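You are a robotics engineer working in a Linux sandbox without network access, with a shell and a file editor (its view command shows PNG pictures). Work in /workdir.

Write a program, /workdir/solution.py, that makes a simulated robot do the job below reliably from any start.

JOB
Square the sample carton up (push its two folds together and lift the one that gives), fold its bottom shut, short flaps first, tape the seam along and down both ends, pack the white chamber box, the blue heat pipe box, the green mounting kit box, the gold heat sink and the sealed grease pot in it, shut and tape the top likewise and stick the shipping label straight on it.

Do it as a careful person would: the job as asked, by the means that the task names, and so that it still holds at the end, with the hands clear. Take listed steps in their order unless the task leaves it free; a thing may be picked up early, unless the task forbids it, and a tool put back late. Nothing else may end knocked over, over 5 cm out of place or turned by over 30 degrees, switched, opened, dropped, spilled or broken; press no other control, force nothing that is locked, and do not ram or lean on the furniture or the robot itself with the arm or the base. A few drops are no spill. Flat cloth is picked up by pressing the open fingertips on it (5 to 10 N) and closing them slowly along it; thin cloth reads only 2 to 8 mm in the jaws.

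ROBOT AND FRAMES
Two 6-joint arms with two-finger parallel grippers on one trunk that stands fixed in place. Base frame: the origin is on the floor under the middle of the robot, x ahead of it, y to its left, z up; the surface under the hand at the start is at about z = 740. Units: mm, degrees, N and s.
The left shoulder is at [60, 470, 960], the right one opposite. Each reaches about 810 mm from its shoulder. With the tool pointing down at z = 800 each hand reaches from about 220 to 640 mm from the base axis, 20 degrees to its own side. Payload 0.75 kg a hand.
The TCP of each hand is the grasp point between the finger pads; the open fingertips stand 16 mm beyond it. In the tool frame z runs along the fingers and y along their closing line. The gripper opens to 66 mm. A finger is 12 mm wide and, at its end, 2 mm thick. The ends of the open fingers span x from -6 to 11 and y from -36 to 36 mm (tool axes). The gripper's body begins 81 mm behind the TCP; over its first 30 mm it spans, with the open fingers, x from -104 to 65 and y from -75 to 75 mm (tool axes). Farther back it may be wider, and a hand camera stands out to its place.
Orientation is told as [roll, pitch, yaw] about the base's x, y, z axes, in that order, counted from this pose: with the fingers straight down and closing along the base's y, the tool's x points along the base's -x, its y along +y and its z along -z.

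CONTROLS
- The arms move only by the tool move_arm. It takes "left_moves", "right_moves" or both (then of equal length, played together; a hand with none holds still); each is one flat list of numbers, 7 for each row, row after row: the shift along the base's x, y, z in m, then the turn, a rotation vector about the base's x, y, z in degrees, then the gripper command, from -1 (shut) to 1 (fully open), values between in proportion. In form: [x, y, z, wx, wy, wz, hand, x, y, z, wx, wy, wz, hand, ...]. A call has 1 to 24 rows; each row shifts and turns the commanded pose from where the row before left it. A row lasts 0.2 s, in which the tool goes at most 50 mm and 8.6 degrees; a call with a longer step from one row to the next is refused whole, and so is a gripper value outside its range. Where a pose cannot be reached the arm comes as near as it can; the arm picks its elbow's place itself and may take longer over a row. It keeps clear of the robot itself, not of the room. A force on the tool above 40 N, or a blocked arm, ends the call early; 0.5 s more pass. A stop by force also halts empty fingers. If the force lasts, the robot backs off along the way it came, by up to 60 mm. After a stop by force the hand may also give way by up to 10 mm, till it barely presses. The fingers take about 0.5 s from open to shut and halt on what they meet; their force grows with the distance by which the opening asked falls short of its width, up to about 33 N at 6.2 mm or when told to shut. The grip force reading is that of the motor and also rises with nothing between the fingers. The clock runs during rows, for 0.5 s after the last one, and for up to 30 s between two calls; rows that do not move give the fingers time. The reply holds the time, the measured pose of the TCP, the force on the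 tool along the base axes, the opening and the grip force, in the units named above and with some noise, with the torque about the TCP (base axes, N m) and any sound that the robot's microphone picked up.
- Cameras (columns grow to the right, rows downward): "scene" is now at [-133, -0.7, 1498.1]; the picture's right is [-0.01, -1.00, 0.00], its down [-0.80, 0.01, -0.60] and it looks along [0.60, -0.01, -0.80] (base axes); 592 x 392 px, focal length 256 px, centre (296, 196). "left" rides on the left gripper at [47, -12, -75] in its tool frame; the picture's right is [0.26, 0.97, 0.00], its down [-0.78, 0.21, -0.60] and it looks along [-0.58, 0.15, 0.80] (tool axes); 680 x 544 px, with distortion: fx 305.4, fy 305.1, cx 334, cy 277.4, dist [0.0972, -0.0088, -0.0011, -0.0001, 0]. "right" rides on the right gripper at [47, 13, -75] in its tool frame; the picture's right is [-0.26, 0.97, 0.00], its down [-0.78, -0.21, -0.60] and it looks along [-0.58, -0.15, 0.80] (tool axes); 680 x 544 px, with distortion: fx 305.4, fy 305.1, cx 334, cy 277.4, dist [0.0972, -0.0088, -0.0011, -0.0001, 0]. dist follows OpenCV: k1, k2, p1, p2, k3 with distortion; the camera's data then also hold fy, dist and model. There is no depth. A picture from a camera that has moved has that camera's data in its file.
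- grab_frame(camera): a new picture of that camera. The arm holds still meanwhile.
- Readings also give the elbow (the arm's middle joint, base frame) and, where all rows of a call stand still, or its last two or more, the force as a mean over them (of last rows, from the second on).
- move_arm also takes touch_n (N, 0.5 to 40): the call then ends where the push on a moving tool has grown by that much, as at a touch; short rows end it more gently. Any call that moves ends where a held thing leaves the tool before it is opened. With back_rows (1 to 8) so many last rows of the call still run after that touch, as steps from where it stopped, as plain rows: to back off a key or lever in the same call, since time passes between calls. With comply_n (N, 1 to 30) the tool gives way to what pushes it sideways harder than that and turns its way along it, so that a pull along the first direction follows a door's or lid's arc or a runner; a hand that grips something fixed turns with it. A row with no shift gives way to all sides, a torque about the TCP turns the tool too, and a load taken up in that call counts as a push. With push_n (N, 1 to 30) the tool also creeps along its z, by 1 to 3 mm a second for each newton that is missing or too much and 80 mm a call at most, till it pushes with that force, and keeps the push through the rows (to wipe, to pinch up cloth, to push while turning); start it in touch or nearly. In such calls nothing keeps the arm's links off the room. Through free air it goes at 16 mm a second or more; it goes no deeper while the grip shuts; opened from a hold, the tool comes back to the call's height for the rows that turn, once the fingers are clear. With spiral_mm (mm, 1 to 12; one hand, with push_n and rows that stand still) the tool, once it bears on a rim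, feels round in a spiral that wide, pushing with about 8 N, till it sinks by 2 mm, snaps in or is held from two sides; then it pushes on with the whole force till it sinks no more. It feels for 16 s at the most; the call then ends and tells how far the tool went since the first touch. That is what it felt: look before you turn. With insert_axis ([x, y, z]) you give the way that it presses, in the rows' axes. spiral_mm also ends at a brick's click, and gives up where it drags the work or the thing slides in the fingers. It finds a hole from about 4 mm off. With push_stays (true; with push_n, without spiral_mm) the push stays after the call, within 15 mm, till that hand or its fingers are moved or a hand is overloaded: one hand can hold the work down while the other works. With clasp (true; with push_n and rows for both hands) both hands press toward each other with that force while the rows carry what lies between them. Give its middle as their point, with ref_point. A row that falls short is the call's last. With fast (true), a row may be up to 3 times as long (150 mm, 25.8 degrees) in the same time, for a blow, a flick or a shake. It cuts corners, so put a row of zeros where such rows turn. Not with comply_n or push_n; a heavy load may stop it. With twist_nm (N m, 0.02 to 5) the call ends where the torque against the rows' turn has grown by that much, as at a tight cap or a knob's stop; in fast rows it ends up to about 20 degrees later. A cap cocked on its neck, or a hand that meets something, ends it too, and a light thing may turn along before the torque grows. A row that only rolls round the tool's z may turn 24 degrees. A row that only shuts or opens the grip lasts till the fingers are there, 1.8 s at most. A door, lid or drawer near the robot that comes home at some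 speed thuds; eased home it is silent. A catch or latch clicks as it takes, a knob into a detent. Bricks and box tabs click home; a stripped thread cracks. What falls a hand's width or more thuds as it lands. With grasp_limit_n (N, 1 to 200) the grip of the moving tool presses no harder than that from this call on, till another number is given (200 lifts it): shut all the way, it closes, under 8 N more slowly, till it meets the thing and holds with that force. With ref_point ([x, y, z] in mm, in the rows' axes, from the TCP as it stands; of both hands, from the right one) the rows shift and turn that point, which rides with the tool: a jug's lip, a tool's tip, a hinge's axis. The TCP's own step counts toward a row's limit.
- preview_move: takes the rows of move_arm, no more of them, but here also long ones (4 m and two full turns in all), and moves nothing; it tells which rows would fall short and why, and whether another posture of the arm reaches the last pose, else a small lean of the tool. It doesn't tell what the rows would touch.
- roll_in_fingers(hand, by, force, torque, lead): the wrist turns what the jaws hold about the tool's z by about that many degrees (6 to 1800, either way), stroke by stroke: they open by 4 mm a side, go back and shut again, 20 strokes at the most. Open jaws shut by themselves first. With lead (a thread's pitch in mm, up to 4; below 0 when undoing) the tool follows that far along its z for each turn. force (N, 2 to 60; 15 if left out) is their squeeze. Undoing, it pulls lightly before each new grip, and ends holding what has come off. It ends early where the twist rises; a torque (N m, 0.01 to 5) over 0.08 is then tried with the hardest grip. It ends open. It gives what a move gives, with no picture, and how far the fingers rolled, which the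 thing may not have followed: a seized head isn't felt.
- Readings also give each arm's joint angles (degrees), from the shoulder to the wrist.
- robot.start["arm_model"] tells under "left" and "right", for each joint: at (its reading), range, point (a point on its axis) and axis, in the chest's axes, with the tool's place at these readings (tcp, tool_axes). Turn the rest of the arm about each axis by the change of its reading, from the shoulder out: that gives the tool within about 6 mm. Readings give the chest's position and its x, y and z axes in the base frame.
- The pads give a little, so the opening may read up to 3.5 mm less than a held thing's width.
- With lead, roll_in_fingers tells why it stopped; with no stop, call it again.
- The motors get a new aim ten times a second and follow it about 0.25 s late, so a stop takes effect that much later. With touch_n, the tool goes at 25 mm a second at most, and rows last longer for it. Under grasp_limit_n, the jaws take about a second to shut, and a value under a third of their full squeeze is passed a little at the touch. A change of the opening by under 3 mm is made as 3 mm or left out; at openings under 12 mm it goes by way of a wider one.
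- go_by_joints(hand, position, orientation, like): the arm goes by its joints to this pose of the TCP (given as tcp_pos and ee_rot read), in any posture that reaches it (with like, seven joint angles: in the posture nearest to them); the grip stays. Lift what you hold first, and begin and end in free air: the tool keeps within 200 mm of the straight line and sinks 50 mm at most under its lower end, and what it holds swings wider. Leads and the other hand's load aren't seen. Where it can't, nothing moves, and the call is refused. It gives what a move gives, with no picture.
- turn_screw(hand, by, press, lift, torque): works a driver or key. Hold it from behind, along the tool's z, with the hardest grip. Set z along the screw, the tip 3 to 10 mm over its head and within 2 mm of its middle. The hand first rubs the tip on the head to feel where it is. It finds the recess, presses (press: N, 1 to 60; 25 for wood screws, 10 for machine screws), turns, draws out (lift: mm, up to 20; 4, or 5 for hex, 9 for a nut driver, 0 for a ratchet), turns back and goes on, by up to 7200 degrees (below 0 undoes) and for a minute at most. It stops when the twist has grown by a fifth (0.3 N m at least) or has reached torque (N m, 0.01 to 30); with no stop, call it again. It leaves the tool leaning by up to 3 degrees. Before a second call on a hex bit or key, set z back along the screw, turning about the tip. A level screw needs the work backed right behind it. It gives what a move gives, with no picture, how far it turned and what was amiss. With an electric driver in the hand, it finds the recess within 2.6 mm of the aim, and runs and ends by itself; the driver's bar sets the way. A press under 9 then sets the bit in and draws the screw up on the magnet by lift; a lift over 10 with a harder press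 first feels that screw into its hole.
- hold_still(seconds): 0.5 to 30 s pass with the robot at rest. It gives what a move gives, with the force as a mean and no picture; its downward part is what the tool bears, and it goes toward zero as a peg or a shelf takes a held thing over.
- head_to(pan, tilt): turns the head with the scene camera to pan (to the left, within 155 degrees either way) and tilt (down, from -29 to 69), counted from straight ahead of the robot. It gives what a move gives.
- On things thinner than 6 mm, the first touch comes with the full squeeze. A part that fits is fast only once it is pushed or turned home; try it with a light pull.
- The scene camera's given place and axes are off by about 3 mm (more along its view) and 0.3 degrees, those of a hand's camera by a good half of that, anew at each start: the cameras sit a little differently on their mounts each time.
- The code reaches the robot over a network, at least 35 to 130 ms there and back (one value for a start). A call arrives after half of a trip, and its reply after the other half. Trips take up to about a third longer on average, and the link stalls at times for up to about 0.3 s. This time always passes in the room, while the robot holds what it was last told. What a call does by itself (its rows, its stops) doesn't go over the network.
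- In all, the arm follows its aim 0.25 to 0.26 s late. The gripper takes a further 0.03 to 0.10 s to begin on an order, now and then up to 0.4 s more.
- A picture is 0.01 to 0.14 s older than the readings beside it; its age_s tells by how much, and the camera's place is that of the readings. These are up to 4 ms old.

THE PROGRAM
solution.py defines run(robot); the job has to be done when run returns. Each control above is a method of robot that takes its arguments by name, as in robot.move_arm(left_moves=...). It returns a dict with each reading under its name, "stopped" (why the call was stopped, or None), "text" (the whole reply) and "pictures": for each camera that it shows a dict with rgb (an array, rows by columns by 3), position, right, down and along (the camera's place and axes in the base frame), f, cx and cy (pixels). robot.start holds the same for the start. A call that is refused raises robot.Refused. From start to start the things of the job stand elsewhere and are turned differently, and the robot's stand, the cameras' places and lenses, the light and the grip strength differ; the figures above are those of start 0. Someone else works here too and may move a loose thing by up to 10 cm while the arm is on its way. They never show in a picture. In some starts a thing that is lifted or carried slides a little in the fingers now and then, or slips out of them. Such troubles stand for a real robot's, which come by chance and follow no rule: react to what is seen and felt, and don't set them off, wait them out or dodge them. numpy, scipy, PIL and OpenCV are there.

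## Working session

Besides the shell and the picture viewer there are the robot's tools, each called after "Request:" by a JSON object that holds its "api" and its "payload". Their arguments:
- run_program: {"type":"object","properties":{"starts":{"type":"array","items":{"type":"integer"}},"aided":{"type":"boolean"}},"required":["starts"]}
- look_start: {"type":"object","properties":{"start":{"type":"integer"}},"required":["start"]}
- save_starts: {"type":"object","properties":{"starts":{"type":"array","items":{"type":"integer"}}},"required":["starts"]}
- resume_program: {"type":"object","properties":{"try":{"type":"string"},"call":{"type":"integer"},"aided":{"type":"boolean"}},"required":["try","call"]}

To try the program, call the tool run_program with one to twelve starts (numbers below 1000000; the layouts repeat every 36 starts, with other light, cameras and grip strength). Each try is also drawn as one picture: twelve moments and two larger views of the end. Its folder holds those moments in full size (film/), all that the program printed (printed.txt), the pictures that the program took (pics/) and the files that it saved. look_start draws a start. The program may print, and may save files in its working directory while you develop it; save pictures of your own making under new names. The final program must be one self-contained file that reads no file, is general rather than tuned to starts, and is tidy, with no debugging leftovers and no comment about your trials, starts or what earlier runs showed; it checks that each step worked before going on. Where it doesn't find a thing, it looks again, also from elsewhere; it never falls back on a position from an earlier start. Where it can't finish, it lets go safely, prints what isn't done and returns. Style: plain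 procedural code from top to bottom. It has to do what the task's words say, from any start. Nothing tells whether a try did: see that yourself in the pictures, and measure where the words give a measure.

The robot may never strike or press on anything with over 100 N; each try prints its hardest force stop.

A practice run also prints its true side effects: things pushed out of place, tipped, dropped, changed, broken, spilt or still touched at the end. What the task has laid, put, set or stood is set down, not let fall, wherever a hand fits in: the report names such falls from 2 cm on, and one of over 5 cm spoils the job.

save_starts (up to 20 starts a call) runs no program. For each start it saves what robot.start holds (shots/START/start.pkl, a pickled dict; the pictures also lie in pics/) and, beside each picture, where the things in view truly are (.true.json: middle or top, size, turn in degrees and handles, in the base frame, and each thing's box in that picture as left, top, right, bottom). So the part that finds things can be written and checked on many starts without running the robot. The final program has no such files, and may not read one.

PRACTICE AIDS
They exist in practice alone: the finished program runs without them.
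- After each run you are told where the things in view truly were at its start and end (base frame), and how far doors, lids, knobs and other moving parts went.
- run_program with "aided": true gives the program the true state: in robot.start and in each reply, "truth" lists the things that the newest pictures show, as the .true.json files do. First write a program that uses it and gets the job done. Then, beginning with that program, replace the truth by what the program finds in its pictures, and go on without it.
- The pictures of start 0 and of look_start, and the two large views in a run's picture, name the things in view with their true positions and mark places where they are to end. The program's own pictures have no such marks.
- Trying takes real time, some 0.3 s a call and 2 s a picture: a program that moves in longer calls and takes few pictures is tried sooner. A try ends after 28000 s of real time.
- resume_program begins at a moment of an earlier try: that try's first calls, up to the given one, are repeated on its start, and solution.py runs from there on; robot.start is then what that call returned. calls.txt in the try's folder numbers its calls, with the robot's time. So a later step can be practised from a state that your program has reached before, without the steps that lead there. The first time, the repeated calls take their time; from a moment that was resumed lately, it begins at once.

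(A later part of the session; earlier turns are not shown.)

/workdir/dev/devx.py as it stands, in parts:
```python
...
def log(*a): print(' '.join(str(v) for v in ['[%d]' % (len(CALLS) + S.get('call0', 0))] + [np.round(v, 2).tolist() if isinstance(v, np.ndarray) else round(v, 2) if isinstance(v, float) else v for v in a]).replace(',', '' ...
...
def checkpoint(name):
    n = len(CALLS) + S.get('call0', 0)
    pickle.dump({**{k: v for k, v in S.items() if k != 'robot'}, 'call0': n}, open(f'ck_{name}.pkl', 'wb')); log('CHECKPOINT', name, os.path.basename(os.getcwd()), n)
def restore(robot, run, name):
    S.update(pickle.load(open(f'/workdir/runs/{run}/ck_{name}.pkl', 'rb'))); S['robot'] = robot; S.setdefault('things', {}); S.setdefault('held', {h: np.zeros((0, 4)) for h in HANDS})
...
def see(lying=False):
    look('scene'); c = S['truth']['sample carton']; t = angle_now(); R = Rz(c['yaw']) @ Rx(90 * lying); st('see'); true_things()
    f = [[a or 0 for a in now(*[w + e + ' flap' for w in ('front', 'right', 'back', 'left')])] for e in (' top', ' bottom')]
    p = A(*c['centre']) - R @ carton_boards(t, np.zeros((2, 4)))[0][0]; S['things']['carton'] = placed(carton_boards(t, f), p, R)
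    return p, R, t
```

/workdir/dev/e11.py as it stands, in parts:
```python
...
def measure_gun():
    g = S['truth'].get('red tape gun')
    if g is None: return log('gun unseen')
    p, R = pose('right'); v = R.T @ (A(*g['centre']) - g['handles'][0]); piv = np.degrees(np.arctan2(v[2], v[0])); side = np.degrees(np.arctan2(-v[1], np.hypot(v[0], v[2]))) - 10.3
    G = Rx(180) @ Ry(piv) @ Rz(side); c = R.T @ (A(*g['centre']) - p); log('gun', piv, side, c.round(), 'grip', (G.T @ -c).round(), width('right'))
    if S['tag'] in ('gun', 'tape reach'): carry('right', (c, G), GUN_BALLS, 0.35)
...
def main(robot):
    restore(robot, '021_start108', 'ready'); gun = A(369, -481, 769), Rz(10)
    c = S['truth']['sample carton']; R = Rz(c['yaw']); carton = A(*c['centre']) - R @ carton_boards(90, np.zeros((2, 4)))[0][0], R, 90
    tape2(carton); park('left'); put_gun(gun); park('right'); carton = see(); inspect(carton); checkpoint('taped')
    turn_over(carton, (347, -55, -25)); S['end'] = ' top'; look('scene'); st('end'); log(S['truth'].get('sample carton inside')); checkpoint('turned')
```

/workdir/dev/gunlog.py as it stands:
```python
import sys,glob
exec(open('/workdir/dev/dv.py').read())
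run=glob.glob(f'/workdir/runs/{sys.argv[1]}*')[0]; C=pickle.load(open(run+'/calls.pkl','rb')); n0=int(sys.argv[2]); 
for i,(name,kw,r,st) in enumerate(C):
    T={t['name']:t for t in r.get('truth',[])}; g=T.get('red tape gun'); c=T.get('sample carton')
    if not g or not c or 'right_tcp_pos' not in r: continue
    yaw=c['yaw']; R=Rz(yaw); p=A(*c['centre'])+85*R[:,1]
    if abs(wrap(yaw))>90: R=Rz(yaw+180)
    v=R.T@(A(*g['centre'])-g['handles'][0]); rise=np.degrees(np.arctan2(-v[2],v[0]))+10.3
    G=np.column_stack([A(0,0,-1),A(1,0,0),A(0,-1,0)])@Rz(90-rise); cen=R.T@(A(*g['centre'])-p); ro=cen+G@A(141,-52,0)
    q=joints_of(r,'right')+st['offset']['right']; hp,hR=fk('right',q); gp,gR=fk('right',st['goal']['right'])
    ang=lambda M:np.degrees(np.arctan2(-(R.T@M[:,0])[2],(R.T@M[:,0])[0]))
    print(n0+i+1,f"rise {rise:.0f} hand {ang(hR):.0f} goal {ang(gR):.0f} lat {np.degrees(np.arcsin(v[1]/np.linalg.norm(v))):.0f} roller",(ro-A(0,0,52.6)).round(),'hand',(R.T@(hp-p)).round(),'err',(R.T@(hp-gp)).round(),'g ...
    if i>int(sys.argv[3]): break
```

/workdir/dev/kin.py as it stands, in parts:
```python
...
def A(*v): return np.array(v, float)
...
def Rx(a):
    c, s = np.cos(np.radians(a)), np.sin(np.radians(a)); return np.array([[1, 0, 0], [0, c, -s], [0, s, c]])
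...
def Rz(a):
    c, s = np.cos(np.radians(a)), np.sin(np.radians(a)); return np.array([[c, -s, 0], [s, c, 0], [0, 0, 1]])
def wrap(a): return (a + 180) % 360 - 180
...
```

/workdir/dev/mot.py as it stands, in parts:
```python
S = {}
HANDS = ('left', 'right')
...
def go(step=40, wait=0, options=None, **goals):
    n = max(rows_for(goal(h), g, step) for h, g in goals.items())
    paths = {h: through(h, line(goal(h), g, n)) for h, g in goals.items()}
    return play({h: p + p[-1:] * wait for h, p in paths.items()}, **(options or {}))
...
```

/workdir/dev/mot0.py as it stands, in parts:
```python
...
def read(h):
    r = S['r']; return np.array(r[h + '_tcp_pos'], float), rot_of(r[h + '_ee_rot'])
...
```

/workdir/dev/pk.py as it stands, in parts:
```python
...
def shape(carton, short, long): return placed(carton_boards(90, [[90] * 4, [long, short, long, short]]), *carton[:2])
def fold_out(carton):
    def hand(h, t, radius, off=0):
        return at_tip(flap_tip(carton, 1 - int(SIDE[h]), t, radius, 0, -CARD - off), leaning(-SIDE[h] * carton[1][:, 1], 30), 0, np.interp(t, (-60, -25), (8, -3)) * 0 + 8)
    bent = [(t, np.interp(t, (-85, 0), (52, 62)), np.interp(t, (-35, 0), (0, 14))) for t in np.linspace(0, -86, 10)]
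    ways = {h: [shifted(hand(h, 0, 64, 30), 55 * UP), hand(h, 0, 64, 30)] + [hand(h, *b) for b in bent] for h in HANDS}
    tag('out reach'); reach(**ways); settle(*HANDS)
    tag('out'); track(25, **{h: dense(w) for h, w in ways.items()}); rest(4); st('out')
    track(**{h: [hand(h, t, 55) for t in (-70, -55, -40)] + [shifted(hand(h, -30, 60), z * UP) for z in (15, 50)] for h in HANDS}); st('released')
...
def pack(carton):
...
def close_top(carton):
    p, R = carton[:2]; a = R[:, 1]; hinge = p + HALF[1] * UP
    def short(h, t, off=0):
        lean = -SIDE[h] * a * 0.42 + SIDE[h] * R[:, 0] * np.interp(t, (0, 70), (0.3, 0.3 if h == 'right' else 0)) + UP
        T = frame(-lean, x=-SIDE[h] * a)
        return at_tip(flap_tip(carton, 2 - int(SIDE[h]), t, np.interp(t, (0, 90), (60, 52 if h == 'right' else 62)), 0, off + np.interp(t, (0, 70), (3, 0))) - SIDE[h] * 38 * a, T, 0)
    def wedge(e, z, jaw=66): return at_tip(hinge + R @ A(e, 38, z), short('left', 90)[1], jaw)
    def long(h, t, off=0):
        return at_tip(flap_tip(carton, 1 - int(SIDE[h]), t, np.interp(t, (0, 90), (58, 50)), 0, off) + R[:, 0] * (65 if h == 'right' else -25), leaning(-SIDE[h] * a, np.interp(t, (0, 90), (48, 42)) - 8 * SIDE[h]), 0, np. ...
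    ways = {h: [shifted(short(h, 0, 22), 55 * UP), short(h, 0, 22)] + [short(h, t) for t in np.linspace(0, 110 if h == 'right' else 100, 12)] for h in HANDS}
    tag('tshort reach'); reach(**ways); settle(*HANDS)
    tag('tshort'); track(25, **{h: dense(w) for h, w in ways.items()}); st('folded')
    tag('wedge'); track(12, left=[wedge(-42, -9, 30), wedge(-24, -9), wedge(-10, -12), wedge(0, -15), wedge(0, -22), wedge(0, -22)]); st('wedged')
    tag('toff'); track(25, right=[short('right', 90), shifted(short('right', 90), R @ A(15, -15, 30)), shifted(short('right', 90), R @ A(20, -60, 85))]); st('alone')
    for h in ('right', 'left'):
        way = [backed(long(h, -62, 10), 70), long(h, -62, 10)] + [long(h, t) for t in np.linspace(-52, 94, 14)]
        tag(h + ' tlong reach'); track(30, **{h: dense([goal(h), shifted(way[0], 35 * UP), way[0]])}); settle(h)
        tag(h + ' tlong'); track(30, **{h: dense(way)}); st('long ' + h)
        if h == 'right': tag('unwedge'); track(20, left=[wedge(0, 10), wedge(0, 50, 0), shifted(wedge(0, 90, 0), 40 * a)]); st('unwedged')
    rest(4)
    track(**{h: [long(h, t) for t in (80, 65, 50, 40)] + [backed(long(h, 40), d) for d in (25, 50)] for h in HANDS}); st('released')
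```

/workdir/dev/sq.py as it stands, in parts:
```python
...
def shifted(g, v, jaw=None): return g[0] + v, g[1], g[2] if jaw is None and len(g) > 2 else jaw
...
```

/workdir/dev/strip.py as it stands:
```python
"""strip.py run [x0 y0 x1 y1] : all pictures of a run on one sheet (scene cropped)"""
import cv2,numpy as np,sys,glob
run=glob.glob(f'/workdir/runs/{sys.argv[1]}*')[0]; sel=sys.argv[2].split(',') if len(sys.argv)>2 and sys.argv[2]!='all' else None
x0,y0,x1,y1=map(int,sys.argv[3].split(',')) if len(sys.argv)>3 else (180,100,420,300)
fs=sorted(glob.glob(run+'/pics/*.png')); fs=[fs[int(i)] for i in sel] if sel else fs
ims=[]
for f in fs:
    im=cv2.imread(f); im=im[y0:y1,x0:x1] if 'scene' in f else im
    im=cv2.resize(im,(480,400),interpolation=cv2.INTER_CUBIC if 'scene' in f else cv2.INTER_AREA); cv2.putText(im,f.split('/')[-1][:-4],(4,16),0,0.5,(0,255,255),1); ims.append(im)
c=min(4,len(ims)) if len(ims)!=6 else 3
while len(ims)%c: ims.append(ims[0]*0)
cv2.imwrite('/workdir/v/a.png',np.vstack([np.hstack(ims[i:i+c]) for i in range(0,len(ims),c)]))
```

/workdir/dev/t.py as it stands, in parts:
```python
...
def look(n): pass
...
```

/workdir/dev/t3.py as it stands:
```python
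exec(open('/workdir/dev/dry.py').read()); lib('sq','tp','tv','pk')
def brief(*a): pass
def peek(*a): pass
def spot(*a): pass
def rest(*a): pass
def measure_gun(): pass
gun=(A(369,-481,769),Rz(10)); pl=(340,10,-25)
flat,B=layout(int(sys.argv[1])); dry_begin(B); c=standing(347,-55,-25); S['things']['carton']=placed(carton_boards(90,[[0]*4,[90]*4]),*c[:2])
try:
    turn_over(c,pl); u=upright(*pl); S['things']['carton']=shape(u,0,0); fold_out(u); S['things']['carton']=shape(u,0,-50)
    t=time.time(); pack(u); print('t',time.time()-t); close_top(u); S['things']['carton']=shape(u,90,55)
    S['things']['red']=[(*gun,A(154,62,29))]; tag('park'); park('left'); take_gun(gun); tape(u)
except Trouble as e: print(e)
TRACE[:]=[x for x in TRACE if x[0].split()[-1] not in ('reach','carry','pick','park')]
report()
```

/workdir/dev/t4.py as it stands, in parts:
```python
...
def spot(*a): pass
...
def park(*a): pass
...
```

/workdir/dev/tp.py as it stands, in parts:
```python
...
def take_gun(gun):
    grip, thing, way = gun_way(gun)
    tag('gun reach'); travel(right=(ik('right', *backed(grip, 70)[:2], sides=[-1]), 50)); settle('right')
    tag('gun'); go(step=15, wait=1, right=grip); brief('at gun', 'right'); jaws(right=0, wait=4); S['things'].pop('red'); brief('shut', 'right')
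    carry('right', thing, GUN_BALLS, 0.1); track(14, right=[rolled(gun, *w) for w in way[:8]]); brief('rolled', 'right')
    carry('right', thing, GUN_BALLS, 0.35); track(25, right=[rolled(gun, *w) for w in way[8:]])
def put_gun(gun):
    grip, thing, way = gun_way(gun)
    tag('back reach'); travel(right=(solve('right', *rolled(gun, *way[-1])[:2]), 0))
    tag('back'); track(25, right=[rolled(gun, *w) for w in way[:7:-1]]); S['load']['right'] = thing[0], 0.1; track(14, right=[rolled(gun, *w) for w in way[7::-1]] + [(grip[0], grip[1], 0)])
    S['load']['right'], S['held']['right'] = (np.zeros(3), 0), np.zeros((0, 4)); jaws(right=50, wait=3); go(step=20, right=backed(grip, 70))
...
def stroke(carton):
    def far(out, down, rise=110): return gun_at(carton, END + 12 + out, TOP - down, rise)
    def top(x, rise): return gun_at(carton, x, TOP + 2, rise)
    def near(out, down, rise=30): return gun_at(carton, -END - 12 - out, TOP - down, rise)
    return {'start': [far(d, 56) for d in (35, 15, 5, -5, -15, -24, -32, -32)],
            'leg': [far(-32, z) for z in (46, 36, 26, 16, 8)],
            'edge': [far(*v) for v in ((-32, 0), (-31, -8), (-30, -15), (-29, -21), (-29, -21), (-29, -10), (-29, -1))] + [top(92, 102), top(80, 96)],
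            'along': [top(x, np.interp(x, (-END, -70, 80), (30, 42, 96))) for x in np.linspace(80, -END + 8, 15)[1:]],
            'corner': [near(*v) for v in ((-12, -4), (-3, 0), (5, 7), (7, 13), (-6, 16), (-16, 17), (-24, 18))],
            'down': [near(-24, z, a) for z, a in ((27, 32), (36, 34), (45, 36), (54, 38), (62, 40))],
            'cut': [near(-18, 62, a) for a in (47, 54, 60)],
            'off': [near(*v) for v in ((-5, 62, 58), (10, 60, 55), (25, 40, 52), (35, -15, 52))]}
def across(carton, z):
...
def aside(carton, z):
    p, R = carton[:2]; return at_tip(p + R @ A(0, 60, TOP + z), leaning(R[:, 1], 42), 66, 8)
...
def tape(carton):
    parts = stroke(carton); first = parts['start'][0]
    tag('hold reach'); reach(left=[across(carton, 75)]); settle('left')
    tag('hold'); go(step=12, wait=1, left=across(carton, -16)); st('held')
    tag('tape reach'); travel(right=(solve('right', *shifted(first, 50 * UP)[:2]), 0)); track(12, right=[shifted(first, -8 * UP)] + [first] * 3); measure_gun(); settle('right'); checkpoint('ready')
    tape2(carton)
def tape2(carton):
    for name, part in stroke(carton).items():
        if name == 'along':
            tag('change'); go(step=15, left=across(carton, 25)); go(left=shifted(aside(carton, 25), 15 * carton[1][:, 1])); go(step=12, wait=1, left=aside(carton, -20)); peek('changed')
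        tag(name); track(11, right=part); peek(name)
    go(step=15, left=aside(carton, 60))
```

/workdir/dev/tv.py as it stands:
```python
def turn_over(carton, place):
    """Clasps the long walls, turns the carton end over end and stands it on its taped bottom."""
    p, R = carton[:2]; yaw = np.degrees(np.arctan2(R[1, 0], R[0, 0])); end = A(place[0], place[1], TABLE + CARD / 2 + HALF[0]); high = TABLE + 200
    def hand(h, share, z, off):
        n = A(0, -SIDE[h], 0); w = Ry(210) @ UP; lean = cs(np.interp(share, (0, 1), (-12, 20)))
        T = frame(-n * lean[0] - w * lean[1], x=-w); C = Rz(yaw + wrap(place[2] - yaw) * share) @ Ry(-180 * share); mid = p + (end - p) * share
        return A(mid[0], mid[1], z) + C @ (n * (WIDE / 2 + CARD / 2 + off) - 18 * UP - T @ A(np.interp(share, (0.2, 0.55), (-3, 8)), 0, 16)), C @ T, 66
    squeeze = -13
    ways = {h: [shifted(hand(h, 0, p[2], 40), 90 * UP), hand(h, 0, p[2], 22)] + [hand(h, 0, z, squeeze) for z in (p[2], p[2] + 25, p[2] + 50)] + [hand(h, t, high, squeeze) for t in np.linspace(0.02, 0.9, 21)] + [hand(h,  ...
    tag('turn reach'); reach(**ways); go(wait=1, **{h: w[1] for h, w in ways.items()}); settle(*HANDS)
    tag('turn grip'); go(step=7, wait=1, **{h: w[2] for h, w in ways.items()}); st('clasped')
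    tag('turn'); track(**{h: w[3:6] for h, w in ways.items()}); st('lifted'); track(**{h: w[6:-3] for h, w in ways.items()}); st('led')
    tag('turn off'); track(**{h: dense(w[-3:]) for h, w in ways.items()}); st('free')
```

```bash
cd /workdir/dev; sed -i 's/dense(\[goal(h), shifted(way\[0\], 35 \* UP), way\[0\]\])/dense([goal(h) + (0,), shifted(way[0], 35 * UP), way[0]])/' pk.py; python3 t3.py 0 | cut -c1-190; cat e8.py e9.py e10.py | cut -c1-260
```

```text
white left lean -25 score 26.84407414083486
gold left lean -15 score 34.6087721015743
green relay right lean 40 score 19.8 [ 420. -260.  755.]
green right lean -15 score 34.60877210157429
pot left lean -25 score 28.848406310028928
blue left lean -30 score 38.36364528874564
t 1.0385267734527588
turn grip  n7 | l [-33 54 75 -83 82 -82] q5>82 q3>75 dq1 blue 23 table 45 | r [38 28 143 146 72 36] q5>72 q3>143 dq1 robot 14 table 45 gap 144
turn       n32 | l [-28 54 81 -73 83 103] q5>81 q3>73 dq10 blue 23 table 42 | r [47 35 131 149 61 -141] q5>49 q3>131 dq10 carton -7 robot 26 gap 142
turn off   n7 | l [-21 38 82 -68 93 91] q5>83 q3>81 dq3 blue 19 table 42 | r [43 2 144 134 46 -123] q5>46 q3>131 dq6 carton -7 robot 39 gap 142
out        n28 | l [-36 22 84 -31 71 89] q5>60 q3>77 dq38 carton 42 blue 134 | r [20 -25 115 0 75 20] q5>17 q3>96 dq128 carton 42 robot 85 gap 18
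white put  n27 | l [-54 28 69 -23 72 66] q5>42 q3>69 dq22 carton -1 white 47 | r [20 -25 115 0 75 20] q5>75 q3>115 dq0 robot 212 carton 292 gap 248
gold put   n41 | l [-20 -25 115 0 75 -20] q5>62 q3>40 dq30 carton -1 gold 59 | r [20 -25 115 0 75 20] q5>75 q3>115 dq0 robot 212 carton 292 gap 200
green put  n53 | l [-20 -25 115 0 75 -20] q5>75 q3>115 dq0 robot 212 carton 270 | r [20 -25 115 0 75 20] q5>51 q3>41 dq75 carton -1 table 29 gap 211
pot put    n27 | l [-63 41 44 21 109 -124] q5>75 q3>44 dq104 carton -1 white 45 | r [20 -25 115 0 75 20] q5>75 q3>115 dq0 robot 212 carton 292 gap 253
blue put   n23 | l [-67 23 79 23 57 -51] q5>34 q3>44 dq72 carton 1 robot 56 | r [20 -25 115 0 75 20] q5>75 q3>115 dq0 robot 212 carton 292 gap 253
tshort     n15 | l [-50 26 100 -28 48 83] q5>31 q3>79 dq115 carton -10 robot 115 | r [43 34 88 32 47 -39] q5>47 q3>65 dq57 carton -11 blue 111 gap 83
wedge      n6 | l [-47 36 85 -26 54 83] q5>48 q3>84 dq5 carton -10 pot 104 | r [43 34 88 32 47 -39] q5>47 q3>88 dq0 carton -9 blue 111 gap 43
toff       n3 | l [-47 36 85 -26 54 83] q5>54 q3>85 dq0 carton -4 pot 104 | r [37 17 94 29 59 -37] q5>47 q3>87 dq11 carton -10 blue 111 gap 38
right tlong n18 | l [-47 36 85 -26 54 83] q5>54 q3>85 dq0 carton -4 pot 104 | r [49 25 102 25 22 -36] q5>15 q3>94 dq42 carton -0 robot 107 gap 26
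unwedge    n3 | l [-42 25 80 -23 69 80] q5>54 q3>80 dq6 carton -4 pot 104 | r [49 25 102 25 22 -36] q5>22 q3>102 dq0 carton -0 gold 120 gap 20
left tlong n24 | l [-30 24 100 -60 67 116] q5>56 q3>80 dq47 carton -23 pot 98 | r [46 8 112 26 26 -39] q5>21 q3>102 dq4 carton -0 gold 120 gap 75
gun        n23 | l [-20 -25 115 0 75 -20] q5>67 q3>100 dq136 carton 132 table 180 | r [-31 9 125 -135 -87 -46] q5>26 q3>105 dq197 table 31 robot 78 gap 120
hold       n9 | l [-71 24 103 29 39 -67] q5>39 q3>98 dq51 carton 20 robot 57 | r [-31 9 125 -135 -87 -46] q5>87 q3>125 dq0 robot 153 table 171 gap 420
start      n8 | l [-71 24 103 29 39 -67] q5>39 q3>103 dq0 carton 20 robot 57 | r [32 40 99 -33 -65 41] q5>62 q3>88 dq96 carton 43 blue 113 gap 153
leg        n5 | l [-71 24 103 29 39 -67] q5>39 q3>103 dq0 carton 20 robot 57 | r [32 34 100 -35 -60 45] q5>60 q3>99 dq1 carton 43 blue 113 gap 150
edge       n9 | l [-71 24 103 29 39 -67] q5>39 q3>103 dq0 carton 20 robot 57 | r [38 27 107 -30 -58 28] q5>56 q3>99 dq10 carton 71 blue 150 gap 99
change     n20 | l [-38 35 92 -52 56 109] q5>23 q3>92 dq23 carton 20 robot 57 | r [38 27 107 -30 -58 28] q5>58 q3>107 dq0 carton 74 blue 154 gap 51
along      n14 | l [-38 35 92 -52 56 109] q5>56 q3>92 dq0 carton 60 pot 108 | r [91 31 108 21 -57 -72] q5>57 q3>107 dq8 robot 57 carton 63 gap 20
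corner     n7 | l [-38 35 92 -52 56 109] q5>56 q3>92 dq0 carton 60 pot 108 | r [91 35 108 20 -59 -72] q5>56 q3>104 dq3 robot 32 carton 80 gap 66
down       n5 | l [-38 35 92 -52 56 109] q5>56 q3>92 dq0 carton 60 pot 108 | r [88 38 109 17 -65 -59] q5>59 q3>108 dq3 robot 13 carton 50 gap 65
cut        n3 | l [-38 35 92 -52 56 109] q5>56 q3>92 dq0 carton 60 pot 108 | r [82 32 113 13 -65 -38] q5>65 q3>109 dq8 robot 13 carton 34 gap 64
off        n10 | l [-38 27 89 -47 63 99] q5>56 q3>89 dq2 carton 60 pot 108 | r [92 26 106 26 -54 -57] q5>54 q3>106 dq7 carton 34 robot 48 gap 64
WATCH = 1200
def pipeline(top):
    carton = see(True)
    if not 68 < carton[2] < 112: return
    stand_up(carton, (350, 0, -90)); carton = see(); checkpoint('stood')
    if S['truth']['sample carton']['tilt'] < 80: return
    fold_short(carton, top); carton = see(); checkpoint('short')
    S['flip'] = 1; steer([carton, (carton[0] + 10 * UP, *carton[1:]), standing(350, -50, -30, 10), standing(350, -50, -30, -1)], {'left': (2, 25, 42), 'right': (0, 25, 42)}, 'yaw'); carton = see(); checkpoint('yawed')
    fold_long(carton); carton = see(); checkpoint('long')
def main(robot):
    restore(robot, '013_start108', 'open'); S['squeeze'] = 15; pipeline(132)
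WATCH = 900
def main(robot):
    restore(robot, '014_start108', 'stood'); carton = see()
    def hand(h, t, off=0):
        return at_tip(flap_tip(carton, 2 - int(SIDE[h]), t, np.interp(t, (0, 90, 120, 160), (58, 47, 47, 55)), 0, off), leaning(SIDE[h] * carton[1][:, 0], np.interp(t, (0, 80, 125, 160), (52, 40, 36, 8))), 0, np.interp(t, (35, 60), (-3, 8)))
    ways = {h: [shifted(hand(h, 0, 25), 50 * UP), hand(h, 0, 25), hand(h, 0, 8)] + [hand(h, t) for t in np.arange(8, 60, 11)] for h in HANDS}
    reach(**ways); settle(*HANDS); track(**{h: dense(w) for h, w in ways.items()})
    for a, b, dwell in ((131, 112, 1), (131, 112, 2), (131, 112, 4), (131, 112, 8), (131, 112, 20), (131, 143, 0.5), (131, 143, 3), (131, 155, 3)):
        track(left=[hand('left', t) for t in np.linspace(52, a, 9)[1:]], right=[hand('right', t) for t in np.linspace(52, b, 9)[1:]])
        S['reply'] = S['robot'].hold_still(seconds=dwell); st(f'held {dwell}')
        track(left=[hand('left', t) for t in np.linspace(a, 40, 8)[1:]], right=[hand('right', t) for t in np.linspace(b, 40, 8)[1:]]); st('rest')
    S['reply'] = S['robot'].hold_still(seconds=5); st('later')
WATCH = 1200
def measure_gun():
    g = S['truth'].get('red tape gun')
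    if g is None: return log('gun unseen')
    p, R = pose('right'); v = R.T @ (A(*g['centre']) - g['handles'][0]); piv = np.degrees(np.arctan2(v[2], v[0])); side = np.degrees(np.arctan2(-v[1], np.hypot(v[0], v[2]))) - 10.3
    G = Rx(180) @ Ry(piv) @ Rz(side); c = R.T @ (A(*g['centre']) - p); log('gun', piv, side, c.round(), 'grip', (G.T @ -c).round(), width('right'))
    if S['tag'] in ('gun', 'tape reach'): carry('right', (c, G), GUN_BALLS, 0.35)
def peek(t): look('scene'); st(t); measure_gun()
def pipeline():
    carton = see(); fold_short(carton); carton = see()
    c = (345, -50, -25); steer([carton, (carton[0] + 10 * UP, *carton[1:]), standing(*c, 10), standing(*c, -1)], {'left': (2, 25, 42), 'right': (0, 25, 42)}, 'yaw'); carton = see(); checkpoint('yawed')
    fold_long(carton); carton = see(); checkpoint('long')
    S['things']['red'] = [(A(369, -481, 769), Rz(10), A(154, 62, 29))]; take_gun((A(369, -481, 769), Rz(10))); look('right'); carton = see(); S['things'].pop('red', 0); measure_gun(); checkpoint('gun')
    tape(carton); park('left'); look('left'); look('scene'); log(list(S['truth']))
def main(robot):
    restore(robot, '014_start108', 'stood'); pipeline()
```

```bash
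cd /workdir/dev; python3 - <<'E'
s=open('tp.py').read()
s=s.replace("""'down': [near(-24, z, a) for z, a in ((27, 32), (36, 34), (45, 36), (54, 38), (62, 40))],
            'cut': [near(-18, 62, a) for a in (47, 54, 60)],
            'off': [near(*v) for v in ((-5, 62, 58), (10, 60, 55), (25, 40, 52), (35, -15, 52))]}""","""'down': [near(-24, z, a) for z, a in ((24, 32), (30, 34))],
            'cut': [near(-20, z, a) for z, a in ((33, 40), (36, 46), (38, 52), (38, 58))],
            'off': [near(*v) for v in ((-5, 40, 56), (10, 40, 54), (25, 25, 52), (35, -25, 52))]}""")
s=s.replace("go(left=shifted(aside(carton, 25), 15 * carton[1][:, 1])); go(step=12, wait=1, left=aside(carton, -20))","go(left=aside(carton, 25)); go(step=12, wait=1, left=shifted(aside(carton, -20), 5 * carton[1][:, 1]))")
s=s.replace("go(step=15, left=aside(carton, 60))","go(step=15, left=aside(carton, 10)); go(left=aside(carton, 60))")
open('tp.py','w').write(s)
s=open('tv.py').read().replace('squeeze = -13','squeeze = -10'); open('tv.py','w').write(s)
s=open('devx.py').read().replace("R = Rz(c['yaw']) @ Rx(90 * lying)","R = Rz(c['yaw'] - 180 * (c['yaw'] > 100)) @ Rx(90 * lying)"); 
s+='''def spot(name):
    t = next((t for n, t in S['truth'].items() if name in n and 'size' in t), None); c = S['truth'].get('sample carton inside')
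    if t and c: log(name, (Rz(c['yaw'] - 180).T @ (A(*t['centre']) - c['top'])).round(), wrap(t['yaw'] - c['yaw']), t.get('tilt'), 'C', c['top'], c['yaw'])
'''
open('devx.py','w').write(s)
s=open('e11.py').read()
s=s[:s.index('def main')].replace('WATCH = 1200','WATCH = 2000')+'''def main(robot):
    restore(robot, '022_start108', 'taped'); gun = A(369, -481, 769), Rz(10); S['things'].pop('sealed', 0); carton = see()
    turn_over(carton, (340, 10, -25)); S['end'] = ' top'; park(*HANDS); carton = see(); S['things']['carton'] = shape(carton, 0, 0); checkpoint('turned')
    fold_out(carton); S['things']['carton'] = shape(carton, 0, -50); park(*HANDS); carton = see(); S['things']['carton'] = shape(carton, 0, -50); checkpoint('out')
    pack(carton); park(*HANDS); carton = see(); S['things']['carton'] = shape(carton, 0, -50); checkpoint('packed')
    close_top(carton); S['things']['carton'] = shape(carton, 90, 55); park(*HANDS); carton = see(); S['things']['carton'] = shape(carton, 90, 55); checkpoint('closed')
    S['things']['red'] = [(*gun, A(154, 62, 29))]; take_gun(gun); look('right'); carton = see(); S['things']['carton'] = shape(carton, 90, 55); S['things'].pop('red', 0); measure_gun(); checkpoint('gun')
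    tape(carton); park('left'); put_gun(gun); park('right'); carton = see(); checkpoint('sealed')
'''
open('e12.py','w').write(s)
E
./mk.sh sq.py tp.py tv.py pk.py e12.py
```

```text
(no output)
```

Request:
{"api": "resume_program", "payload": {"try": "022_start108", "call": 84, "aided": true}}

```text
start 108: the program ran to its end; ended at 535 s after 138 calls; force stops 0; side effects: none; picture: runs/023_start108/film.png
truly, at the start (base frame, mm): sample carton middle [404.0, -34.0, 742.0], turned -72.0 degrees; white chamber box middle [250.0, 243.0, 754.0], turned -126.0 degrees; sample carton inside top [362.0, -47.0, 828.0], turned -72.0 degrees; blue heat pipe box middle [433.0, 216.0, 753.0], turned -177.0 degrees; green mounting kit box middle [607.0, -48.0, 755.0], turned -88.0 degrees; gold heat sink middle [363.0, 372.0, 755.0], turned -146.0 degrees; sealed grease pot middle [579.0, 124.0, 757.0], turned -157.0 degrees; shipping label middle [605.0, -424.0, 815.0], turned -77.0 degrees; sample carton back bottom flap middle [367.0, -224.0, 752.0], turned to 0.0 degrees (shut 90.0, open 0.0); sample carton front bottom flap middle [315.0, -62.0, 742.0], turned to 0.0 degrees (shut 90.0, open 0.0); sample carton left bottom flap middle [308.0, -28.0, 749.0], turned to 0.0 degrees (shut 90.0, open 0.0); sample carton back wall middle [456.0, -195.0, 752.0], turned to 178.0 degrees (shut 90.0, open 0.0); sample carton left wall middle [394.0, 0.0, 749.0], turned to 2.0 degrees (shut 90.0, open 0.0); sample carton back top flap middle [546.0, -167.0, 752.0], turned to 0.0 degrees (shut 90.0, open 0.0); sample carton front top flap middle [494.0, -5.0, 742.0], turned to 0.0 degrees (shut 90.0, open 0.0); sample carton left top flap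 middle [479.0, 27.0, 749.0], turned to 0.0 degrees (shut 90.0, open 0.0)
truly, at the end (base frame, mm): sample carton middle [317.0, -67.0, 792.0], turned 157.0 degrees; shipping label middle [605.0, -424.0, 815.0], turned -77.0 degrees; red tape gun middle [383.0, -488.0, 769.0], turned 9.0 degrees; sample carton back top flap middle [367.0, 54.0, 843.0], turned to 90.3 degrees (shut 90.0, open 0.0); sample carton back wall middle [384.0, 94.0, 792.0], turned to 90.3 degrees (shut 90.0, open 0.0); sample carton right top flap middle [278.0, 44.0, 839.0], turned to 90.0 degrees (shut 90.0, open 0.0); sample carton front top flap middle [334.0, -27.0, 843.0], turned to 90.2 degrees (shut 90.0, open 0.0); label feeder middle [631.0, -418.0, 777.0], turned -77.0 degrees; sample carton right wall middle [238.0, 61.0, 792.0], turned to 89.7 degrees (shut 90.0, open 0.0); sample carton left top flap middle [423.0, -17.0, 839.0], turned to 90.0 degrees (shut 90.0, open 0.0)
truly, parts that move: sample carton back bottom flap turns from 90 (shut) to 0 (open) degrees: 0 at the start, 0 to 90.3 on the way, 90 at the end; sample carton front bottom flap turns from 90 (shut) to 0 (open) degrees: 0 at the start, 0 to 90.3 on the way, 90 at the end; sample carton left bottom flap turns from 90 (shut) to 0 (open) degrees: 0 at the start, 0 to 90.1 on the way, 89.7 at the end; sample carton back wall turns from 90 (shut) to 0 (open) degrees: 178 at the start, 90.3 to 178 on the way, 90.3 at the end; sample carton left wall turns from 90 (shut) to 0 (open) degrees: 2 at the start, 2 to 89.7 on the way, 89.7 at the end; sample carton back top flap turns from 90 (shut) to 0 (open) degrees: 0 at the start, -80.9 to 90.3 on the way, 90.3 at the end; sample carton front top flap turns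 from 90 (shut) to 0 (open) degrees: 0 at the start, -81.6 to 90.3 on the way, 90.2 at the end; sample carton left top flap turns from 90 (shut) to 0 (open) degrees: 0 at the start, -2 to 113.7 on the way, 90 at the end
```

```bash
cd /workdir; cat runs/023*/log.txt | cut -c1-170; python3 dev/strip.py 023 all 160,100,400,300
```

```text
[85] see ang 89.6 C [312 -136 876] -24 90 [90 90 90.2 90.3] l [-4 4 -3] [2 -1 -1] r [0 -1 -2] [7 2 5]
[88] clasped ang 89.6 C [321 -129 876] -25 90 [90 90 90.2 90.3] l [18 18 -1] [-6 28 7] r [3 -7 0] [-14 -27 13]
[89] lifted ang 89.6 C [316 -127 930] -28 86 [90 90 90.2 90.3] l [18 16 2] [18 7 -4] r [-2 -7 -9] [1 -12 -13]
[91] led ang 89.5 C [310 -58 792] 154 89 [89.9 89.9 90.1 90.2] l [18 19 -2] [-3 21 4] r [-6 -5 -9] [-11 -20 8]
[92] free ang 89.5 C [308 -64 792] 155 90 [89.9 89.9 90.1 90.2] l [1 1 1] [-2 0 -6] r [1 -1 -1] [0 2 -9]
[94] see ang 89.5 C [308 -64 792] 155 90 [-0.1 0.1 -0.8 0.3] l [-1 1 -1] [7 -4 5] r [0 -1 0] [3 1 -4]
[94] CHECKPOINT turned 023_start108 94
[97] out ang 89.5 C [306 -67 792] 155 90 [-0.1 0.1 -81.6 -80.9] l [-1 -4 5] [1 -5 8] r [2 0 5] [1 4 8]
[98] released ang 89.5 C [306 -67 792] 155 90 [-0.1 0.1 -45.8 -45.3] l [-1 1 2] [-1 1 -6] r [0 -2 -1] [1 0 -6]
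[100] see ang 89.5 C [306 -67 792] 155 90 [-0.1 0.1 -45.8 -45.3] l [-2 1 -2] [7 -4 4] r [-2 0 -2] [7 4 1]
[100] CHECKPOINT out 023_start108 100
[100] white left lean -25 score 26.77
[104] white at l [0 1 0] [2 0 4]
[105] shut 55.7 l [-1 1 0] [2 3 8]
[109] put 55.7 l [-4 1 2] [-6 10 10]
[109] white [-37 -29 13] 89 0 C [343 11 748] 155.0
[111] white [-37 -29 13] 89 0 C [343 11 748] 155.0
[111] gold left lean -15 score 34.11
[115] gold at l [-1 0 -1] [4 0 4]
[116] shut 49.2 l [-1 0 -1] [0 1 6]
[120] put 49.2 l [-1 0 2] [-10 14 6]
[120] gold [42 -40 14] 90 1 C [343 11 748] 155.0
[122] gold [42 -41 14] 90 0 C [343 11 748] 155.0
[122] green relay right lean 40 score 19.8 [420 -260 755]
[126] green at r [0 0 0] [-13 -8 5]
[127] shut 44.3 r [2 2 1] [3 2 2]
[131] put 44.3 r [1 -1 2] [-6 -3 8]
[131] green [188 -215 7] -153 0 C [343 11 748] 155.0
[133] green [188 -215 7] -153 0 C [343 11 748] 155.0
[133] green right lean -15 score 34.93
[138] green at r [0 1 0] [1 0 3]
[139] shut 44.3 r [0 1 -1] [5 0 8]
[143] put 44.3 r [-1 -1 2] [-10 -11 8]
[143] green [43 38 15] 91 1 C [344 11 748] 155.0
[145] green [44 38 14] 91 0 C [345 11 748] 155.0
[145] pot left lean -25 score 28.82
[149] pot at l [0 -1 -1] [-14 8 3]
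[150] shut 42.6 l [1 -2 0] [-4 3 3]
[154] put 42.6 l [-3 -1 2] [-2 -1 8]
[156] blue left lean -30 score 35.82
[161] blue at l [1 -1 0] [4 -2 3]
[162] shut 33.4 l [-1 0 -2] [7 -2 6]
[167] put 33.4 l [-3 -1 2] [-2 3 6]
[167] blue [6 -13 43] -180 1 C [345 11 748] 155.0
[169] blue [5 -13 41] -180 1 C [345 11 748] 155.0
[171] see ang 89.5 C [308 -68 792] 155 90 [-1.5 0.1 -45.7 -45.2] l [-3 -1 -2] [7 -3 4] r [0 -3 -1] [2 0 -1]
[171] CHECKPOINT packed 023_start108 171
[173] folded ang 89.5 C [309 -68 792] 155 90 [112.7 99.9 -45.7 -45.2] l [-3 -1 2] [1 -2 8] r [0 -3 3] [-1 -1 7]
[174] wedged ang 89.5 C [309 -68 792] 155 90 [113.7 98.5 -45.7 -49.5] l [-1 1 2] [-1 0 6] r [0 -3 2] [-3 -2 8]
[175] alone ang 89.5 C [309 -68 792] 155 90 [105.9 98.4 -45.7 -49.7] l [-1 1 2] [-2 1 7] r [-1 -3 -2] [8 7 -2]
[177] long right ang 89.5 C [317 -67 792] 157 90 [105.9 98.9 87.9 -49.7] l [2 3 0] [0 2 6] r [6 0 7] [-6 -10 8]
[178] unwedged ang 89.5 C [317 -66 792] 157 90 [89.6 89.6 87.8 -45.3] l [-1 2 2] [8 -7 -2] r [6 2 7] [-4 -8 7]
[180] long left ang 89.5 C [317 -66 792] 157 90 [89.7 89.7 87.9 89.3] l [1 -2 5] [1 -1 7] r [6 2 7] [-3 -5 6]
[182] released ang 89.5 C [317 -66 792] 157 90 [87.7 87.6 51.1 50.2] l [0 -1 0] [-2 1 -6] r [1 -1 -2] [6 7 -3]
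[184] see ang 89.5 C [317 -66 792] 157 90 [87.7 87.6 51.1 50.2] l [-2 1 -1] [6 -3 3] r [1 -2 -2] [6 3 0]
[184] CHECKPOINT closed 023_start108 184
[188] at gun r [1 1 2] [2 -3 14]
[189] shut r [0 1 1] [2 -3 16]
[190] rolled r [1 -1 -1] [-6 5 1]
[193] see ang 89.5 C [317 -66 792] 157 90 [None 87.6 51.1 50.2] l [-4 2 -3] [4 -1 1] r [-1 1 -2] [8 -4 -9]
[193] gun -6.53 0.22 [53 -17 -13] grip [-54 -17 -6] 21.7
[193] CHECKPOINT gun 023_start108 193
[195] held ang 89.5 C [317 -66 792] 157 90 [90 90 90 90.3] l [-1 -4 17] [-5 3 24] r [-2 2 0] [6 -4 -9]
[197] gun -5.97 0.08 [46 -28 -12] grip [-47 -28 -7] 21.7
[197] CHECKPOINT ready 023_start108 197
[198] TEXT heard: rip
[198] start M -0.76 w 22.2 ang 89.6 C [317 -66 792] 157 90 [90 90 90 90.3] l [-1 -4 17] [-6 5 25] r [10 -11 2] [16 3 -10]
[199] TEXT heard: rip snap rip
[199] leg M -0.68 w 22.4 ang 89.6 C [317 -66 792] 157 90 [90 90 90 90.3] l [-1 -5 17] [-4 5 24] r [8 -7 0] [5 -2 -13]
[200] TEXT heard: rip rip
[200] edge M 0.26 w 21.9 ang 89.6 C [317 -66 792] 157 90 [90 90 90.3 90.3] l [-1 -5 17] [-6 4 23] r [3 -3 10] [9 6 -5]
[203] changed M 0.20 w 21.9 ang 89.6 C [317 -66 792] 157 90 [90 90 90.2 90.2] l [0 -2 20] [-2 8 25] r [2 -2 10] [6 4 -6]
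[204] TEXT heard: rip rip rip
[205] TEXT heard: rip rip
[205] along M -0.68 w 21.7 ang 89.6 C [317 -67 792] 157 90 [90 90 90.2 90.3] l [1 -2 20] [-4 8 25] r [5 -2 13] [1 -8 5]
[206] TEXT heard: rip rip
[206] corner M -0.90 w 22.4 ang 89.6 C [317 -67 792] 157 90 [90 90 90.2 90.3] l [1 -2 20] [-4 8 25] r [2 -2 20] [-1 9 -1]
[207] TEXT heard: rip
[207] down M -1.06 w 23.8 ang 89.7 C [317 -67 792] 157 90 [90 90 90.2 90.3] l [1 -2 20] [-4 8 25] r [1 -2 15] [-2 2 8]
[208] cut M -0.96 w 24.5 ang 89.7 C [317 -67 792] 157 90 [90 90 90.2 90.3] l [1 -2 20] [-5 8 24] r [1 -2 31] [-1 8 3]
[209] TEXT heard: rip
[209] off M 0.24 w 22.2 ang 89.7 C [317 -67 792] 157 90 [90 90 90.2 90.3] l [1 -2 20] [-5 8 26] r [4 -2 0] [0 1 -12]
[213] TEXT heard: snap
[222] see ang 89.7 C [317 -67 792] 157 90 [None 90 90.2 90.3] l [-4 2 -2] [3 -1 0] r [-1 1 0] [3 -1 -4]
[222] CHECKPOINT sealed 023_start108 222
```

View /workdir/v/a.png

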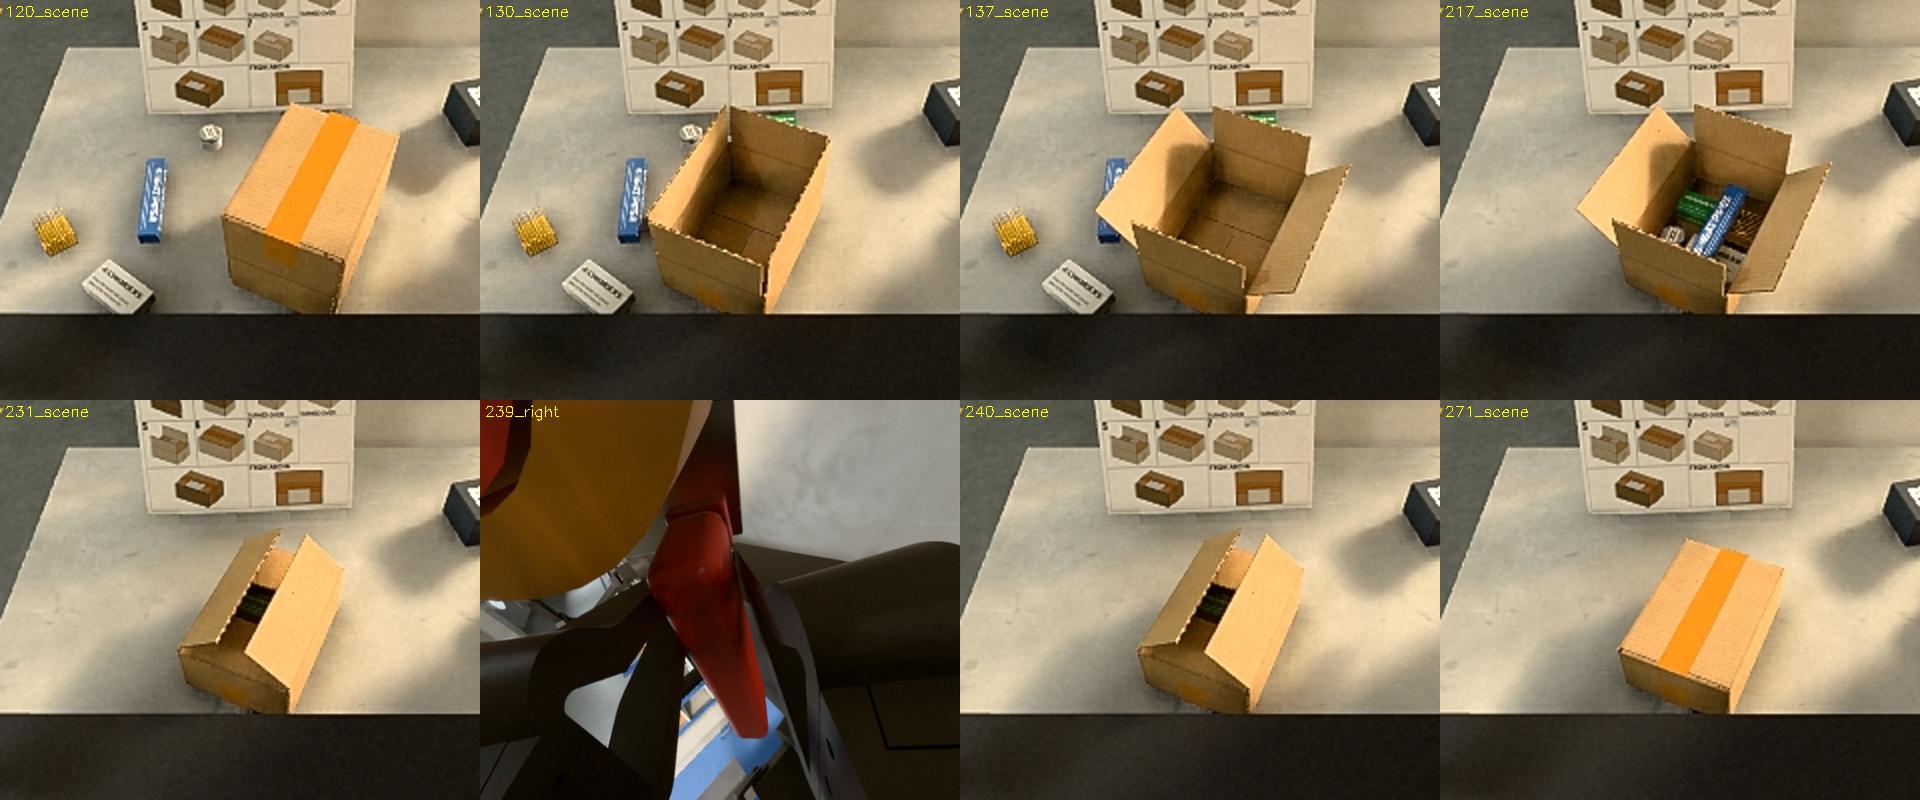

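```bash
cd /workdir
sed -i 's/if i>int(sys.argv\[3\]): break/if n0+i>int(sys.argv[3]): break/; s/^    T={t/    if len(sys.argv)>4 and n0+i+1<int(sys.argv[4]): continue\n    T={t/' dev/gunlog.py; python3 dev/gunlog.py 023 84 209 195; ls -la --time-style=full-iso runs/023_start108 | head -20
```

```text
195 rise 4 hand 7 goal 6 lat 22 roller [ 356. -258.   38.] hand [ 167. -276.  139.] err [-3.  2. -1.] grip [-51. -18.  18.] 21.7 50 -8.0
196 rise 110 hand 110 goal 110 lat -0 roller [180. 170. -11.] hand [266. 177. 210.] err [-4.  1. -8.] grip [-47. -29.  -7.] 21.7 91 161.0
197 rise 111 hand 111 goal 110 lat -0 roller [176. 169. -64.] hand [264. 177. 156.] err [ -5.   0. -12.] grip [-47. -28.  -8.] 21.7 91 161.0
198 rise 105 hand 108 goal 110 lat 1 roller [132. 166. -64.] hand [204. 172. 168.] err [14. -6.  2.] grip [-50. -28.  -6.] 22.2 91 156.0
199 rise 103 hand 108 goal 110 lat 3 roller [133. 169. -20.] hand [200. 173. 214.] err [10. -4.  0.] grip [-50. -27.  -5.] 22.4 93 145.0
200 rise 100 hand 97 goal 96 lat -0 roller [ 72. 170.  13.] hand [129. 176. 249.] err [ 5. -1. 10.] grip [-49. -26.  -6.] 21.9 90 158.0
201 rise 99 hand 97 goal 96 lat -0 roller [ 73. 170.  12.] hand [128. 176. 249.] err [ 3. -1.  9.] grip [-49. -27.  -6.] 21.9 90 158.0
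202 rise 100 hand 97 goal 96 lat -0 roller [ 71. 170.  13.] hand [128. 176. 249.] err [ 3. -1. 10.] grip [-50. -26.  -6.] 21.9 90 158.0
203 rise 99 hand 97 goal 96 lat -0 roller [ 72. 170.  12.] hand [127. 176. 250.] err [ 3. -2. 10.] grip [-50. -26.  -6.] 21.9 90 158.0
204 rise 56 hand 56 goal 32 lat -2 roller [-13. 171.  11.] hand [-99. 176. 242.] err [161.  -1.  67.] grip [-54. -23.  -6.] 21.7 90 -25.0
205 rise 30 hand 30 goal 32 lat -3 roller [-101.  173.   10.] hand [-255.  178.  187.] err [ 6.  0. 13.] grip [-55. -21.  -5.] 21.7 90 -26.0
206 rise 23 hand 27 goal 30 lat -3 roller [-89. 172.  10.] hand [-258.  177.  169.] err [ 2. -1. 19.] grip [-56. -21.  -5.] 22.4 90 -26.0
207 rise 21 hand 30 goal 34 lat -3 roller [-80. 172.  10.] hand [-251.  177.  163.] err [ 2. -1. 15.] grip [-55. -20.  -5.] 23.8 89 -26.0
208 rise 43 hand 54 goal 58 lat -2 roller [-67. 172.  11.] hand [-191.  177.  218.] err [ 2. -1. 31.] grip [-55. -22.  -5.] 24.5 89 -26.0
209 rise 57 hand 53 goal 52 lat -0 roller [-175.  175.    6.] hand [-261.  178.  241.] err [ 5. -0. -0.] grip [-58. -24.  -3.] 22.2 90 -23.0
210 rise 57 hand 53 goal 52 lat -0 roller [-175.  175.    7.] hand [-261.  178.  242.] err [ 5. -0.  1.] grip [-58. -24.  -3.] 22.2 90 -23.0
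211 rise 57 hand 53 goal 52 lat -0 roller [-175.  175.    8.] hand [-261.  178.  242.] err [ 5. -0.  1.] grip [-58. -24.  -3.] 22.2 91 -23.0
total 2348
drwxr-xr-x  4 agent agent    4096 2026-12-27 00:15:06.325588921 +0000 .
drwxr-xr-x 46 agent agent    4096 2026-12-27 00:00:49.021552762 +0000 ..
-rw-r--r--  1 agent agent  783718 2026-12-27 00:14:41.881587890 +0000 calls.pkl
-rw-r--r--  1 agent agent    4571 1970-01-01 00:00:00.000000000 +0000 calls.txt
-rw-r--r--  1 agent agent   13042 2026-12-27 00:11:09.862718014 +0000 ck_closed.pkl
-rw-r--r--  1 agent agent   12056 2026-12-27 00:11:44.715755283 +0000 ck_gun.pkl
-rw-r--r--  1 agent agent   14053 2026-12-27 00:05:12.023469998 +0000 ck_out.pkl
-rw-r--r--  1 agent agent   13626 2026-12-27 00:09:44.796005520 +0000 ck_packed.pkl
-rw-r--r--  1 agent agent   11595 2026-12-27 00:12:18.803296894 +0000 ck_ready.pkl
-rw-r--r--  1 agent agent   11977 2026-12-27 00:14:41.875784978 +0000 ck_sealed.pkl
-rw-r--r--  1 agent agent   13337 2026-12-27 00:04:34.362368511 +0000 ck_turned.pkl
drwxr-xr-x  2 agent agent    4096 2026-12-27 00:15:06.301588920 +0000 film
-rw-r--r--  1 agent agent 1420184 1970-01-01 00:00:00.000000000 +0000 film.png
-rw-r--r--  1 agent agent    5449 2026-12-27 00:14:41.875784978 +0000 log.txt
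drwxr-xr-x  2 agent agent    4096 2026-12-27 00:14:41.850685300 +0000 pics
-rw-r--r--  1 agent agent       0 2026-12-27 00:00:49.518041770 +0000 printed.txt
-rw-r--r--  1 agent agent   59089 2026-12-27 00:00:49.026040428 +0000 solution.py
```

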